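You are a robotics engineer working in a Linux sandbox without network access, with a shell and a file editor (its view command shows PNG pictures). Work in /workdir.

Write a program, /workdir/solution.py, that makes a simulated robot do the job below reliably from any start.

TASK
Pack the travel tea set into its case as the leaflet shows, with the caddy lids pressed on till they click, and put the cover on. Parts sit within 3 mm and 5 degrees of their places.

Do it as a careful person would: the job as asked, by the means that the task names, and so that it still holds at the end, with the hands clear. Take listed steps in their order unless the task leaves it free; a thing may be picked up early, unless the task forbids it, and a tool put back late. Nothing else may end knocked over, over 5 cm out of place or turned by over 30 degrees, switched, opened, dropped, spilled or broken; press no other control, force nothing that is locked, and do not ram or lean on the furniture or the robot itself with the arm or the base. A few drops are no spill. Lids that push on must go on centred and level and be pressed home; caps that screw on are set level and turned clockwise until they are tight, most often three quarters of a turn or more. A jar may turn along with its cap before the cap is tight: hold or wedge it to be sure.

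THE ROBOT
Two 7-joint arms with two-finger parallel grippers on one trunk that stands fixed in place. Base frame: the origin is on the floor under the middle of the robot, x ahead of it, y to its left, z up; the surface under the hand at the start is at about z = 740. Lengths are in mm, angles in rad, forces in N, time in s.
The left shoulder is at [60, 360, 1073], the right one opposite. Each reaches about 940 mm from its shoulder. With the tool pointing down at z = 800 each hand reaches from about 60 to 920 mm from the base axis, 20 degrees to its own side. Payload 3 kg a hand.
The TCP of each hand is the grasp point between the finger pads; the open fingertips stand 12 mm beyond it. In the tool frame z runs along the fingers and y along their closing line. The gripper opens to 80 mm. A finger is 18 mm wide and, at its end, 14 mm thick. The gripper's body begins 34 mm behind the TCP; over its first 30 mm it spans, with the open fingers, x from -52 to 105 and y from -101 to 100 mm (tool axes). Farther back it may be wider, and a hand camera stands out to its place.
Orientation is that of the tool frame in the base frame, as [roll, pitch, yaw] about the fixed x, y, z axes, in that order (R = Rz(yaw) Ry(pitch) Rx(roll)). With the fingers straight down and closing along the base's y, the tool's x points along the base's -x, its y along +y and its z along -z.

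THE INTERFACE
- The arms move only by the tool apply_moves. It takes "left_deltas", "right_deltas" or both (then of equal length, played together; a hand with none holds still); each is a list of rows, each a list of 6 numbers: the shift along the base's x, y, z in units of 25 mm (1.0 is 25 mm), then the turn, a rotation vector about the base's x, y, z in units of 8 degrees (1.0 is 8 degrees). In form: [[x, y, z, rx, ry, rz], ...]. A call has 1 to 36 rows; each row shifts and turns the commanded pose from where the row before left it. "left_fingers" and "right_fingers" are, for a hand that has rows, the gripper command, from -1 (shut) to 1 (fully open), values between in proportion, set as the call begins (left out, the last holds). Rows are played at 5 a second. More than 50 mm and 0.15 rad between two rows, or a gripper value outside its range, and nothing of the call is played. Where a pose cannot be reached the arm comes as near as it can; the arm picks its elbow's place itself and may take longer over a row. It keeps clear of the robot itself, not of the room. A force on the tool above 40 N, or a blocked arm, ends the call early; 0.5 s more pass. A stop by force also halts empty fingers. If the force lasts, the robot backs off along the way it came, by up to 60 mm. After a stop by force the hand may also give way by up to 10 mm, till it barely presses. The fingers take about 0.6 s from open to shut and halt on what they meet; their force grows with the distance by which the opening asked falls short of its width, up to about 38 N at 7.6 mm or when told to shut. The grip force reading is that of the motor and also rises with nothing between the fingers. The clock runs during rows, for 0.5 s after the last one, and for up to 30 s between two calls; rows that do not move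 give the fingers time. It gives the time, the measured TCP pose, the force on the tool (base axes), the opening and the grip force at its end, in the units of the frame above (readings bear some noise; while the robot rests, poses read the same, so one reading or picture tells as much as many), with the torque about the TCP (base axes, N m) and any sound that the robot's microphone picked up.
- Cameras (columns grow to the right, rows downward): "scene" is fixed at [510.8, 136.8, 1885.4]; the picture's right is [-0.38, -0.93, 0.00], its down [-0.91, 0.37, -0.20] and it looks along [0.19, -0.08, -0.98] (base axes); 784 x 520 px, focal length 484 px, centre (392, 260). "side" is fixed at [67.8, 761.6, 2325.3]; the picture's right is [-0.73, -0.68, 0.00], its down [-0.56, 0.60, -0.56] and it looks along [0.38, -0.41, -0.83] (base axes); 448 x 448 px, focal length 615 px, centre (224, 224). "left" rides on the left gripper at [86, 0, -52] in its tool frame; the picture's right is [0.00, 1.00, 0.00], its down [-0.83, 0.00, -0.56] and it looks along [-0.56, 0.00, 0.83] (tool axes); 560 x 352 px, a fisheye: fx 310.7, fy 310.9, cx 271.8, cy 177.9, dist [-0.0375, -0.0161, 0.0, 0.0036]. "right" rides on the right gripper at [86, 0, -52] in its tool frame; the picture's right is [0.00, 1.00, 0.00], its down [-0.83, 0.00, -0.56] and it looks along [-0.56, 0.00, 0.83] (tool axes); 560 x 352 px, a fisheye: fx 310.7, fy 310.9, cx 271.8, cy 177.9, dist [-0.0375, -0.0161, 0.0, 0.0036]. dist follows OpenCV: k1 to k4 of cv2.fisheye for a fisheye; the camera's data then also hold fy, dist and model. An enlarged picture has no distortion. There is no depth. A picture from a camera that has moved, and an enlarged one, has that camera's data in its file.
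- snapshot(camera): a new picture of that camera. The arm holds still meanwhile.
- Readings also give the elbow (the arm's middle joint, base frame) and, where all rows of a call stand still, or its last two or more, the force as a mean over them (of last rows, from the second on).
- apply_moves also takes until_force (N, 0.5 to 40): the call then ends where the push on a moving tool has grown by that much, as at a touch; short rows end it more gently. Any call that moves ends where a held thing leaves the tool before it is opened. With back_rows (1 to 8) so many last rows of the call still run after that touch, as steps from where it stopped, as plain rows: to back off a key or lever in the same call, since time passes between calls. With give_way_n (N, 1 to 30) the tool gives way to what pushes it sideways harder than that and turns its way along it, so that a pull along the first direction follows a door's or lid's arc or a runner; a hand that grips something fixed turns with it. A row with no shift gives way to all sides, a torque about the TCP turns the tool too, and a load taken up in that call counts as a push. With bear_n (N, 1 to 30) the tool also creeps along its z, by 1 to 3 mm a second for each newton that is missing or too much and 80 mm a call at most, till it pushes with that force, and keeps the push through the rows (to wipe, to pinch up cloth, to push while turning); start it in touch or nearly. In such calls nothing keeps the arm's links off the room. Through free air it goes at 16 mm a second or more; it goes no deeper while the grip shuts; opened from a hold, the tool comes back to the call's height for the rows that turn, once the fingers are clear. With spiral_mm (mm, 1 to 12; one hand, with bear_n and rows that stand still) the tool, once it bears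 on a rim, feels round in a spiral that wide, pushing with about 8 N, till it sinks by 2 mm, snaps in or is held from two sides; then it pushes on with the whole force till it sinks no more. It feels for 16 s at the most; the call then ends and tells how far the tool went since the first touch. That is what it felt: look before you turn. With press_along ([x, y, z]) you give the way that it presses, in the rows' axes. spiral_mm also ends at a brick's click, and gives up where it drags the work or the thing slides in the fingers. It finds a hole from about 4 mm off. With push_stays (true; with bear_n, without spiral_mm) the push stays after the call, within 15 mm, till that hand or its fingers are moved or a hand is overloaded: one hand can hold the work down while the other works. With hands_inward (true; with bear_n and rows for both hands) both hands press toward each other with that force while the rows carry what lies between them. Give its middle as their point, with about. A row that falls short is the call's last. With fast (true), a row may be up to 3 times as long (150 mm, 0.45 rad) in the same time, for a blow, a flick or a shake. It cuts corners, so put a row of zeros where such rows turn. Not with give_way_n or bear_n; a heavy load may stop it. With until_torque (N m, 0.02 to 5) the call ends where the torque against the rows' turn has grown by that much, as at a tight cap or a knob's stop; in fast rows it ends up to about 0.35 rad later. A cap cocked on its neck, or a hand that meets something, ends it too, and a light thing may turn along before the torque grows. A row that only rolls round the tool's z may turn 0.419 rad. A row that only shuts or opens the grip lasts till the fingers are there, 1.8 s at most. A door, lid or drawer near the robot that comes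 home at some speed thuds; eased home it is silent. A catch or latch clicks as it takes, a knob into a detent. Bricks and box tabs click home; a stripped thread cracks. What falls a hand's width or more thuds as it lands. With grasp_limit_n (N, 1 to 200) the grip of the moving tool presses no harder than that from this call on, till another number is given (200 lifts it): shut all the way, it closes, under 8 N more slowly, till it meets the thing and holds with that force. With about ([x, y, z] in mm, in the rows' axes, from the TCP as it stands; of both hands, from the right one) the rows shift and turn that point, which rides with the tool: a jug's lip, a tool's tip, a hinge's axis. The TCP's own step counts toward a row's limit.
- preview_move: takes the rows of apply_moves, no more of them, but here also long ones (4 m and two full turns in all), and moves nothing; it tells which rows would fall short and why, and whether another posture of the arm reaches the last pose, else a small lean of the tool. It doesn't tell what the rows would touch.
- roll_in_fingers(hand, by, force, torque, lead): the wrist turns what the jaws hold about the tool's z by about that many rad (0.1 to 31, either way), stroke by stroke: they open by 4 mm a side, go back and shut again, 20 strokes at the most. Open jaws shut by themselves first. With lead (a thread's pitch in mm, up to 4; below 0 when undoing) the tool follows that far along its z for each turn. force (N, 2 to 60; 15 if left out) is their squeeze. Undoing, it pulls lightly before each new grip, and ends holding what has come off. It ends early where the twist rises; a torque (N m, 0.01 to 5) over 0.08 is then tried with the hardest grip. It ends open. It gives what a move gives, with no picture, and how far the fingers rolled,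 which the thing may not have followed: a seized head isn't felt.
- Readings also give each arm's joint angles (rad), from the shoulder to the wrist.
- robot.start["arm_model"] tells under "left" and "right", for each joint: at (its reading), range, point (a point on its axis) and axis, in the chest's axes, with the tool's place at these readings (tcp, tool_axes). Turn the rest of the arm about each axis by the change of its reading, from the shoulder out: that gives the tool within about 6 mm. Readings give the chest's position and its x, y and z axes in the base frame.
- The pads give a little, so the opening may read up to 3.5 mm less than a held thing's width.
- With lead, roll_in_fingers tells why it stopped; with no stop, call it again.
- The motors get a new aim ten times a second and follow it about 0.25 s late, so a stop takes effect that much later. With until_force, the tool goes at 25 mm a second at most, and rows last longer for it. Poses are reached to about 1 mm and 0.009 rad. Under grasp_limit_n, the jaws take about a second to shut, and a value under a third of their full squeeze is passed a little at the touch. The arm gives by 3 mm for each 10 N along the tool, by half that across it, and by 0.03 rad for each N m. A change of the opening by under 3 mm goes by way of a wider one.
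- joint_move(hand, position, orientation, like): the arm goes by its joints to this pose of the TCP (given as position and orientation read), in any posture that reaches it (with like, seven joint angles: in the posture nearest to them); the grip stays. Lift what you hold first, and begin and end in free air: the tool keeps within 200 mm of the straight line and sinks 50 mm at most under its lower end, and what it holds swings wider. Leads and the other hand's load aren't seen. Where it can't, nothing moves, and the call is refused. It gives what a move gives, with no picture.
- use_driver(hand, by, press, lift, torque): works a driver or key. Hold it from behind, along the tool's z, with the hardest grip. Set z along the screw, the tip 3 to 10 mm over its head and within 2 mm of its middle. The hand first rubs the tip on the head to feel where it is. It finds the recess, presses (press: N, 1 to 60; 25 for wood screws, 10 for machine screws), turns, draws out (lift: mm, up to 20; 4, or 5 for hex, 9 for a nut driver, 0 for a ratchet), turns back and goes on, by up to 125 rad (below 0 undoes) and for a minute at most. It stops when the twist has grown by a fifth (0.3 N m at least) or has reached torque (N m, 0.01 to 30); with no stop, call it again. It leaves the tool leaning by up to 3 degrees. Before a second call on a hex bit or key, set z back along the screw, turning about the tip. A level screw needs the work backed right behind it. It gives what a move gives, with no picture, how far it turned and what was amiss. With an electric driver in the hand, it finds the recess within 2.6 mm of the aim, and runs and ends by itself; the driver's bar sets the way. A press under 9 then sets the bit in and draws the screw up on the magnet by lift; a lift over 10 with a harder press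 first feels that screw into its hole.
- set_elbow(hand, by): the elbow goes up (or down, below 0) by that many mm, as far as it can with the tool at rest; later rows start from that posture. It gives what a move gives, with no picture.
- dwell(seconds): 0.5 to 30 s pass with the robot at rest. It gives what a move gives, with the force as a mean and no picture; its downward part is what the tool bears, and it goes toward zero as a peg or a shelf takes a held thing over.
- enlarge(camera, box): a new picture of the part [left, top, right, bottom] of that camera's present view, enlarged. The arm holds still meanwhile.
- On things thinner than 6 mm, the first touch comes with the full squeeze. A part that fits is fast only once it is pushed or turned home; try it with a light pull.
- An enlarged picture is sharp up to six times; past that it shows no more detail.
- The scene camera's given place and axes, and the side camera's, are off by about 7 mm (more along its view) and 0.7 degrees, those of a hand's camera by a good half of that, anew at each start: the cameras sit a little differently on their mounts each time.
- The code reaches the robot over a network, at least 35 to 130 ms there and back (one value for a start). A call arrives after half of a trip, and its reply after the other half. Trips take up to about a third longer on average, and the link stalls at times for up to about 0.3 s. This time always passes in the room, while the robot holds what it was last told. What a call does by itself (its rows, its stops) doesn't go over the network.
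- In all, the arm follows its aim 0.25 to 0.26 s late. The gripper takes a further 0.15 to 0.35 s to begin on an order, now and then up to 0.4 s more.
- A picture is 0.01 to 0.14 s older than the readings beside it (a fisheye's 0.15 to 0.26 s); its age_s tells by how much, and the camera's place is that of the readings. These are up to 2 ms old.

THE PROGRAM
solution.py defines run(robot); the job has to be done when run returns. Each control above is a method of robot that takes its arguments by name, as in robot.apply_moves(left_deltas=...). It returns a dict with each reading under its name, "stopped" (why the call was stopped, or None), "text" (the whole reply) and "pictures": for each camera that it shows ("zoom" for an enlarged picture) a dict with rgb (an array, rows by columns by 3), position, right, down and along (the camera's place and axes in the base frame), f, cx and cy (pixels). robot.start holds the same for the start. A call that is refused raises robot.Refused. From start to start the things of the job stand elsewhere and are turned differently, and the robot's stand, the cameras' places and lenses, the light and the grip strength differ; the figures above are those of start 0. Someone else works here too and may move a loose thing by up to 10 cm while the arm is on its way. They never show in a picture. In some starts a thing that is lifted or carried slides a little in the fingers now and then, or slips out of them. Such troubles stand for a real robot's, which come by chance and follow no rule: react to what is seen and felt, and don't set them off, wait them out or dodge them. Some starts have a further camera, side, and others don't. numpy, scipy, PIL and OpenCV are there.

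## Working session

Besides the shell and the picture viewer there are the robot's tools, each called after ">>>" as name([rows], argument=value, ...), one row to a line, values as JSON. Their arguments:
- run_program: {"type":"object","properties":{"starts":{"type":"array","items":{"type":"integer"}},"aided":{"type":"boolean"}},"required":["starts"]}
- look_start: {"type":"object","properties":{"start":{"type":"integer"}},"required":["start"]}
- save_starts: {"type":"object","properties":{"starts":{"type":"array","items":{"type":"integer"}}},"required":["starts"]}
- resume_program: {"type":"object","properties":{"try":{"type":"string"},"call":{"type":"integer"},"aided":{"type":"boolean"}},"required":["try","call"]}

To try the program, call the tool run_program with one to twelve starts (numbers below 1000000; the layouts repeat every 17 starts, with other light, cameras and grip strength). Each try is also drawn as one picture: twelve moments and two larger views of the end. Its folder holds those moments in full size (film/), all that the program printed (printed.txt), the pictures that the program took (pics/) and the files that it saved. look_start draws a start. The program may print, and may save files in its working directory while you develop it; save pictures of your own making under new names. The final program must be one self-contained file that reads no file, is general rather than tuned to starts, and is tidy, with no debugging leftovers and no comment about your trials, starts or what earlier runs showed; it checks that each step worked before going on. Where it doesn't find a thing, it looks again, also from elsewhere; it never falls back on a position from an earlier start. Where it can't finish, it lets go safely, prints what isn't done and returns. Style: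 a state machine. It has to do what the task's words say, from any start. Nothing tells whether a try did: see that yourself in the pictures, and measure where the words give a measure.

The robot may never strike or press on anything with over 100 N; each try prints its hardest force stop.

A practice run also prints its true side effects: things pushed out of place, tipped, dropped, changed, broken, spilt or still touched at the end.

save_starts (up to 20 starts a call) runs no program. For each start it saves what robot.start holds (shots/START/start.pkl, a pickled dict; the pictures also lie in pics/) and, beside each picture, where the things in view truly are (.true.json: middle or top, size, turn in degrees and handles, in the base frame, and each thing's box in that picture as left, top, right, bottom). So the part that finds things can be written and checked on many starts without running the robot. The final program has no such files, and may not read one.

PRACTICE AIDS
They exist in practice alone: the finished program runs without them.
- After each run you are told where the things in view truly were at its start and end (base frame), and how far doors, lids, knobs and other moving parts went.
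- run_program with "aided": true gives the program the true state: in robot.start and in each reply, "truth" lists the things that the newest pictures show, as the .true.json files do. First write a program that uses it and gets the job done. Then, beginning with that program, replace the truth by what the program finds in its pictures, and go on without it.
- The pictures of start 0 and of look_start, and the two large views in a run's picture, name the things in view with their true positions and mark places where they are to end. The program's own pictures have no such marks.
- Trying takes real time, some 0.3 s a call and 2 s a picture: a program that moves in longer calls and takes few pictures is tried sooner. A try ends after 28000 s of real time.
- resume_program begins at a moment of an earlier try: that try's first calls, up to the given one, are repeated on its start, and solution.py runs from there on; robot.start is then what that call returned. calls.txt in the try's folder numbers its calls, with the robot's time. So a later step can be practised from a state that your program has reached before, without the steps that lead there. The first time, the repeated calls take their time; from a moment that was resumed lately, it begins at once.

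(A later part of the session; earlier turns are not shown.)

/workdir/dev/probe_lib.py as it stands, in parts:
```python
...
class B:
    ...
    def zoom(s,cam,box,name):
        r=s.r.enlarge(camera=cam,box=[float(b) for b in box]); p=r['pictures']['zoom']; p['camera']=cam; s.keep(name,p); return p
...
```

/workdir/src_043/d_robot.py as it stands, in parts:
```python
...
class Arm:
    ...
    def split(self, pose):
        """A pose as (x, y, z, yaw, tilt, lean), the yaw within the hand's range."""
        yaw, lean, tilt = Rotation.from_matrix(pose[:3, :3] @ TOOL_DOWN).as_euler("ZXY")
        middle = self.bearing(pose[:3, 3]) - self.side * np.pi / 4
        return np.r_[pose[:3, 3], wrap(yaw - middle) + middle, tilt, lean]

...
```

View /workdir/tmp/o44.png

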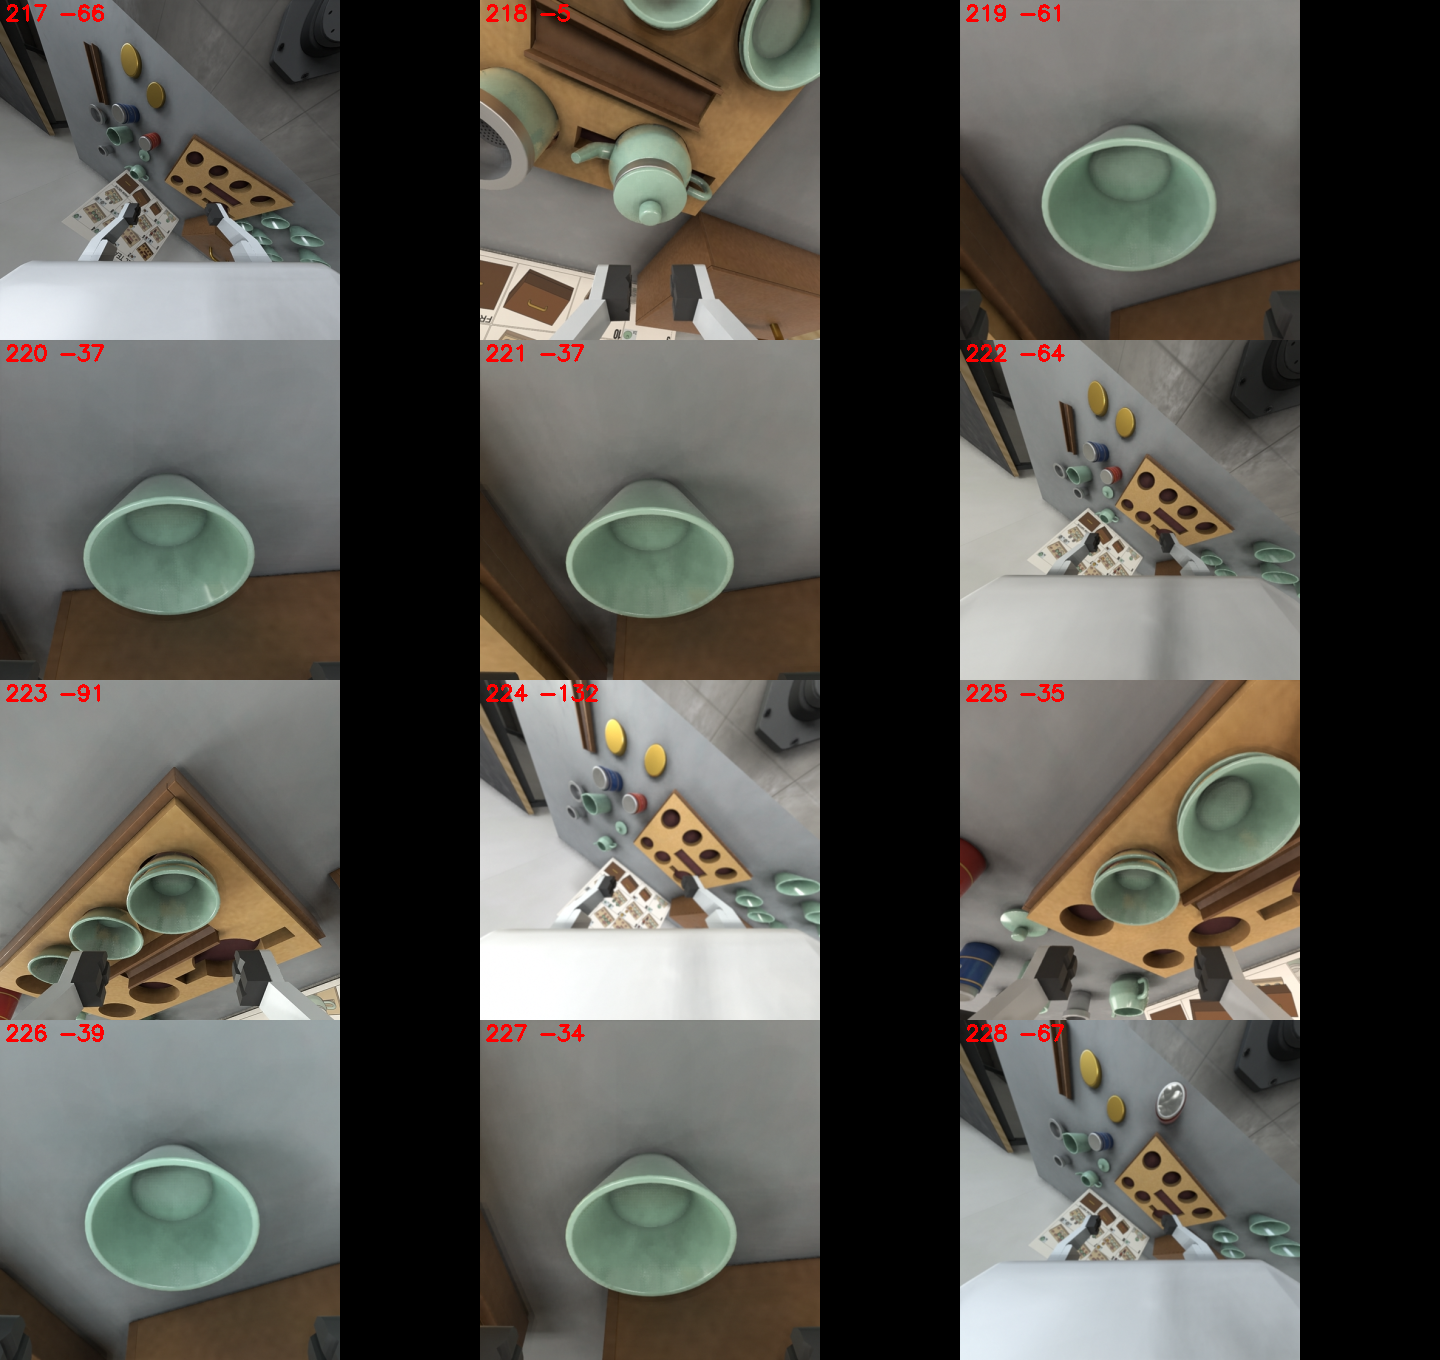

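View /workdir/runs/044_start217/film.png

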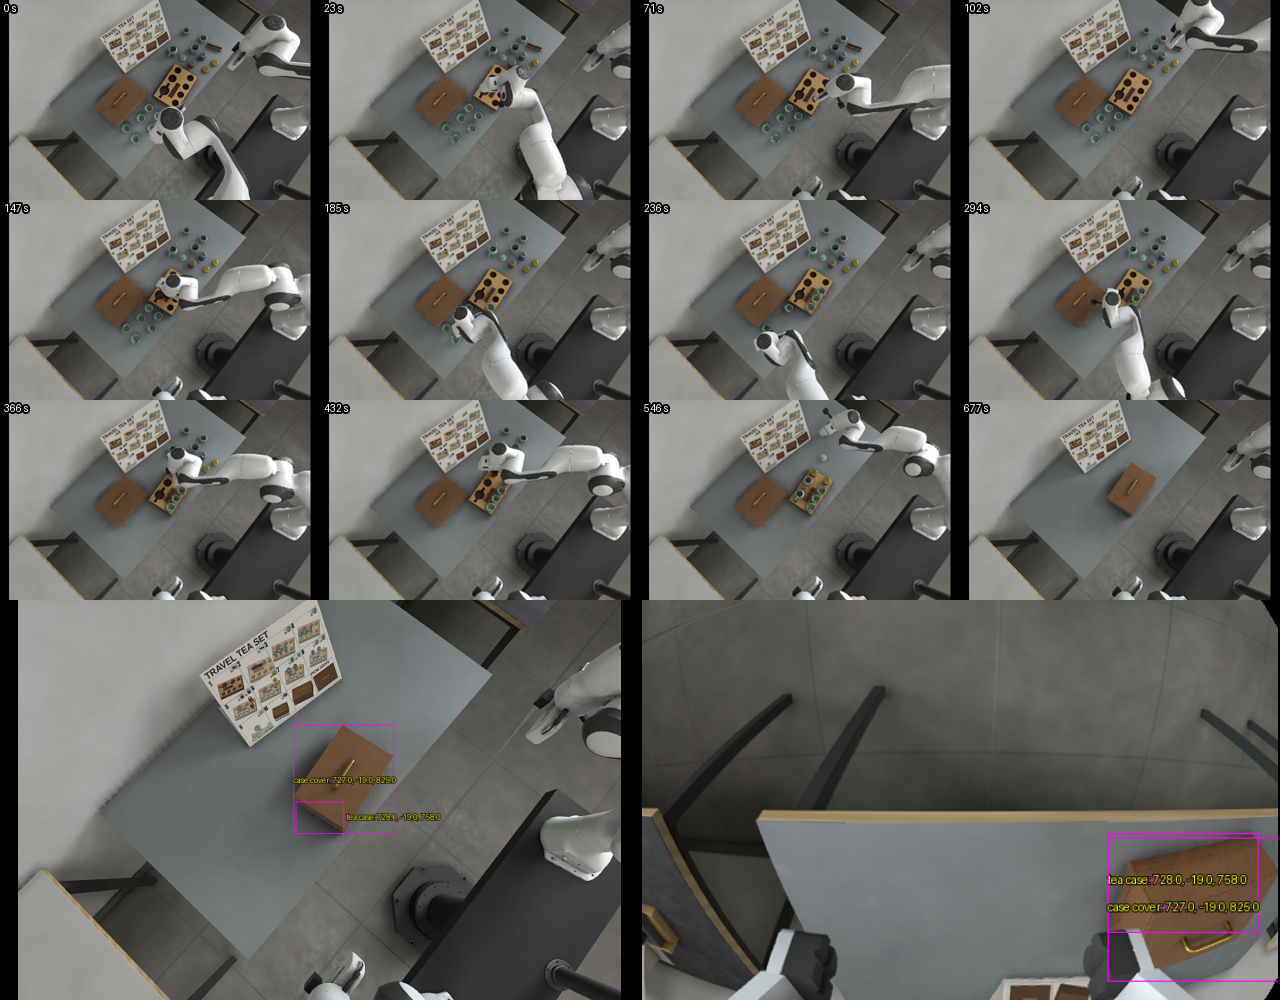

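```bash
cd /workdir; python - <<'E'
out=[]
for l in open('tmp/t044.txt'):
    f=l.strip().split('|'); c=f[7].split(); assert len(c)==12
    out.append('|'.join(f[:7]+[' '.join(c[i:i+2]) for i in range(0,12,2)]+f[8:]))
open('tmp/t044b.txt','w').write('\n'.join(out)+'\n')
import glob,json,cv2,numpy as np
ims=[]
for r in sorted(glob.glob('/workdir/runs/044_start*')):
    fs=sorted(glob.glob(r+'/pics/*zoom.png'))[::-1]
    def gold(f):
        h=cv2.cvtColor(cv2.imread(f),cv2.COLOR_BGR2HSV); return ((h[...,0]>100)&(h[...,0]<125)&(h[...,1]>110)).mean()
    f=max(fs[3:5],key=gold)
    im=cv2.imread(f); k=min(400/im.shape[1],400/im.shape[0]); im=cv2.resize(im,None,fx=k,fy=k,interpolation=cv2.INTER_AREA)
    o=np.zeros((400,400,3),np.uint8); o[:im.shape[0],:im.shape[1]]=im; cv2.putText(o,r[-3:],(5,20),0,.7,(0,0,255),2); ims.append(o)
cv2.imwrite('/workdir/tmp/o44b.png',np.vstack([np.hstack(ims[i:i+4]) for i in range(0,12,4)]))
E
python tmp/chk.py tmp/t044b.txt v; grep -il click runs/044_start217/*.txt; head -c 600 runs/044_start217/printed.txt; ls runs/044_start217 runs/044_start217/film
```

```text
217 tea0.9 inf0.7 lid0.9 pit1.0 str1.0 c2.0 c0.8 c1.4 c1.1 c1.6 c0.8 red1.5 blu1.3 sco0.1 cov1.0 | worst 2.0 mm, 1 deg teapot [-0.8  0.4]
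218 tea0.7 inf1.2 lid1.4 pit0.7 str1.5 c0.9 c0.6 c0.6 c0.8 c1.5 c1.4 red2.3 blu0.8 sco0.5 cov1.0 | worst 2.3 mm, 2 deg teapot [-0.7  0.2]
219 tea1.1 inf1.1 lid1.3 pit1.0 str2.2 c1.9 c0.5 c0.9 c0.4 c0.5 c1.0 red0.4 blu1.2 sco0.9 cov0.0 | worst 2.2 mm, 2 deg teapot [-0.2  1.1]
220 tea0.6 inf0.6 lid1.6 pit0.8 str0.8 c1.4 c2.0 c0.8 c0.5 c1.2 c1.6 red0.9 blu1.3 sco1.1 cov1.0 | worst 2.0 mm, 1 deg teapot [ 0.5 -0.3]
221 tea0.9 inf0.2 lid1.1 pit1.2 str0.4 c0.3 c1.2 c1.1 c0.6 c0.4 c0.7 red1.2 blu1.2 sco0.5 cov1.4 | worst 1.4 mm, 1 deg teapot [-0.9 -0.2]
222 tea0.9 inf0.1 lid0.1 pit0.9 str0.1 c0.2 c1.5 c0.9 c1.1 c0.1 c0.9 red0.9 blu0.9 sco0.1 cov1.0 | worst 1.5 mm, 1 deg teapot [-0.9  0.1]
223 tea0.8 inf0.8 lid1.0 pit1.7 str1.7 c1.6 c0.6 c0.5 c1.1 c1.5 c2.2 red0.5 blu1.3 sco1.2 cov1.0 | worst 2.2 mm, 0 deg teapot [0.3 0.7]
224 tea1.0 inf1.0 lid0.0 pit0.4 str1.2 c0.5 c1.6 c1.3 c1.3 c0.7 c1.3 red2.1 blu1.8 sco0.7 cov0.0 | worst 2.1 mm, 2 deg teapot [-1.  -0.2]
225 tea1.6 inf1.6 lid2.6 pit0.7 str0.7 c1.3 c1.4 c0.3 c0.6 c0.6 c2.3 red0.3 blu1.8 sco1.0 cov1.4 | worst 2.6 mm, 1 deg teapot [-1.6 -0. ]
226 tea0.6 inf0.6 lid1.0 pit1.3 str0.7 c0.8 c0.2 c0.7 c0.2 c1.5 c1.1 red0.1 blu1.4 sco1.3 cov1.0 | worst 1.5 mm, 0 deg teapot [-0.6 -0.1]
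227 tea0.7 inf0.7 lid0.8 pit1.0 str1.0 c0.8 c0.6 c0.3 c0.5 c1.4 c0.5 red1.6 blu1.5 sco0.6 cov1.4 | worst 1.6 mm, 1 deg teapot [ 0.7 -0.2]
228 tea1.6 inf1.1 lid2.2 pit0.9 str1.2 c0.6 c0.4 c0.7 c0.7 c0.6 c1.4 red0.7 blu1.1 sco1.0 cov0.0 | worst 2.2 mm, 1 deg teapot [-0.9 -1.3]
teapot [-0.52  0.02] [0.66 0.56]
infuser [-0.22  0.1 ] [0.64 0.58]
lid [-0.62  0.43] [1.05 0.51]
pitcher [ 0.48 -0.02] [0.68 0.62]
strainer [0.65 0.09] [0.75 0.62]
c [-0.42  0.19] [0.64 0.87]
c [-0.27 -0.32] [0.77 0.66]
c [ 0.06 -0.24] [0.59 0.59]
c [-0.15 -0.38] [0.47 0.5 ]
c [-0.01 -0.32] [0.92 0.51]
c [ 0.31 -0.03] [1.03 0.85]
red [-0.39  0.43] [0.72 0.81]
blue [ 0.27 -0.02] [0.93 0.9 ]
scoop [ 0.33 -0.31] [0.32 0.63]
cover [ 0.15 -0.5 ] [0.7  0.49]
The tea set is packed and the cover is on.
runs/044_start217:
calls.txt
film
film.png
pics
printed.txt
solution.py

runs/044_start217/film:
00_0s.png
01_23s.png
02_71s.png
03_102s.png
04_147s.png
05_185s.png
06_236s.png
07_294s.png
08_366s.png
09_432s.png
10_546s.png
11_677s.png
```

View /workdir/tmp/o44b.png

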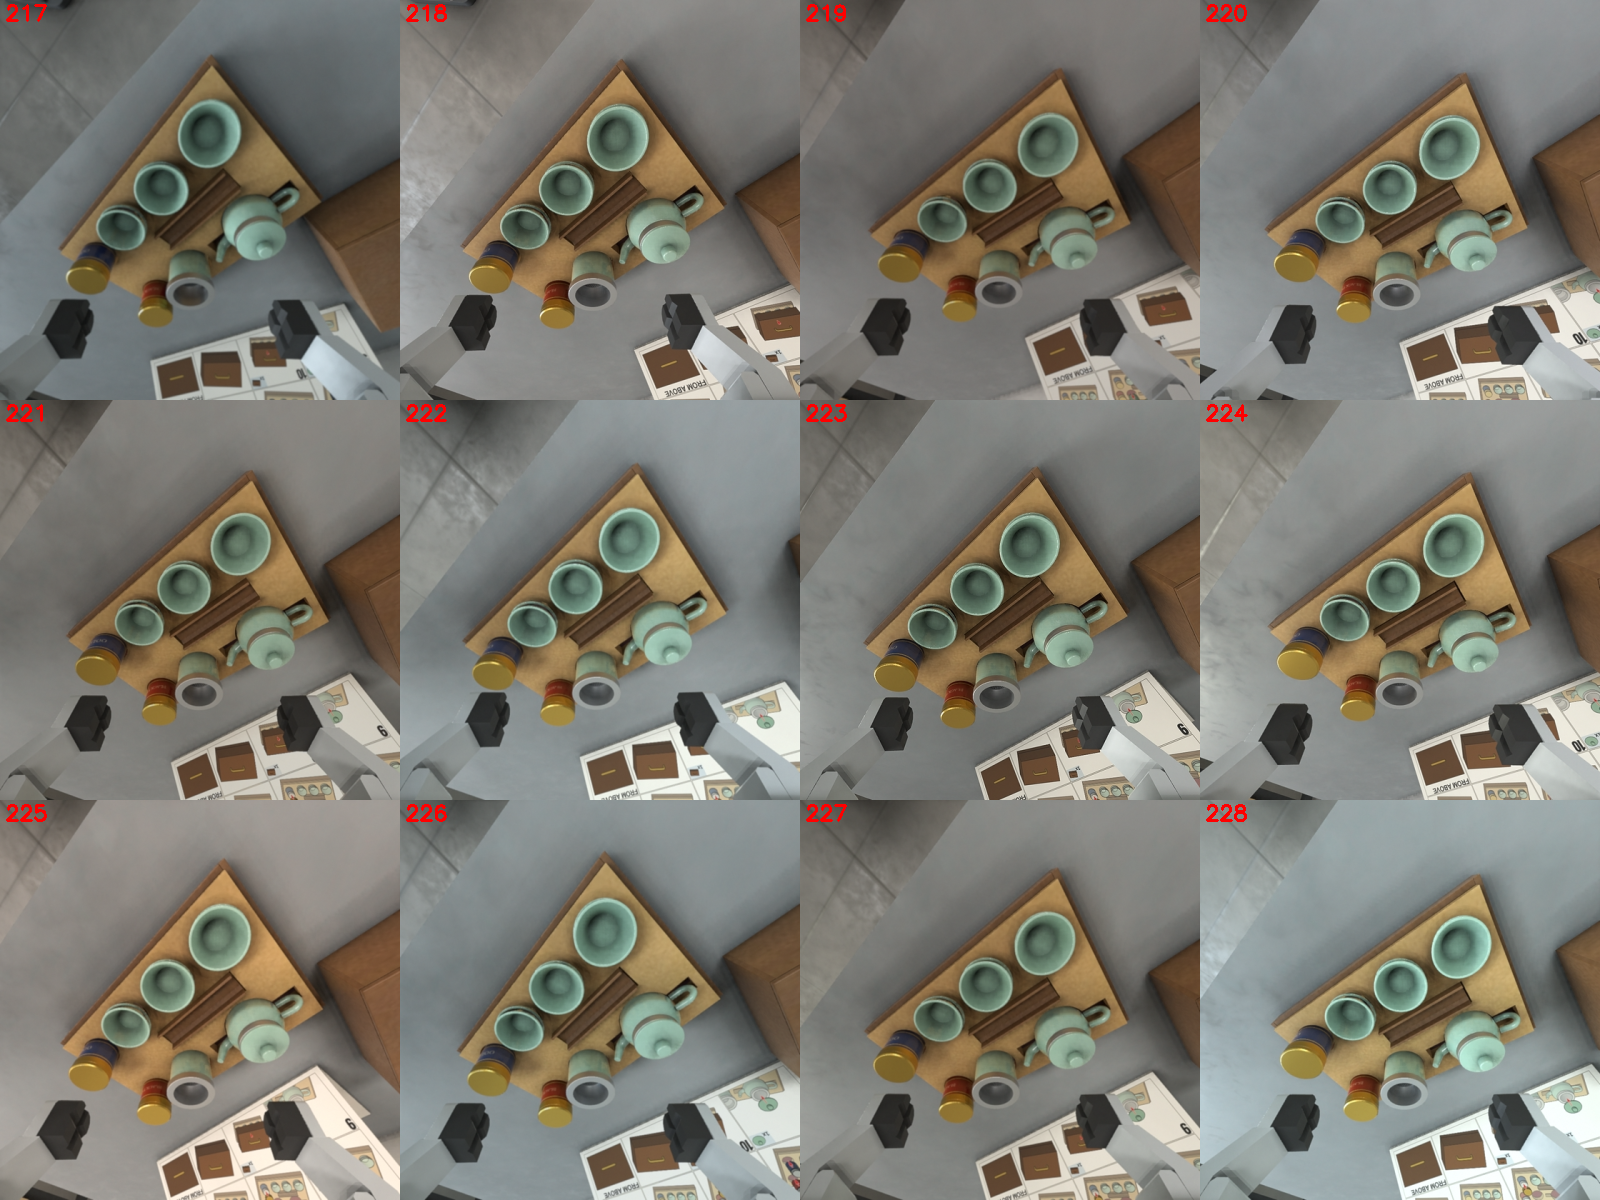

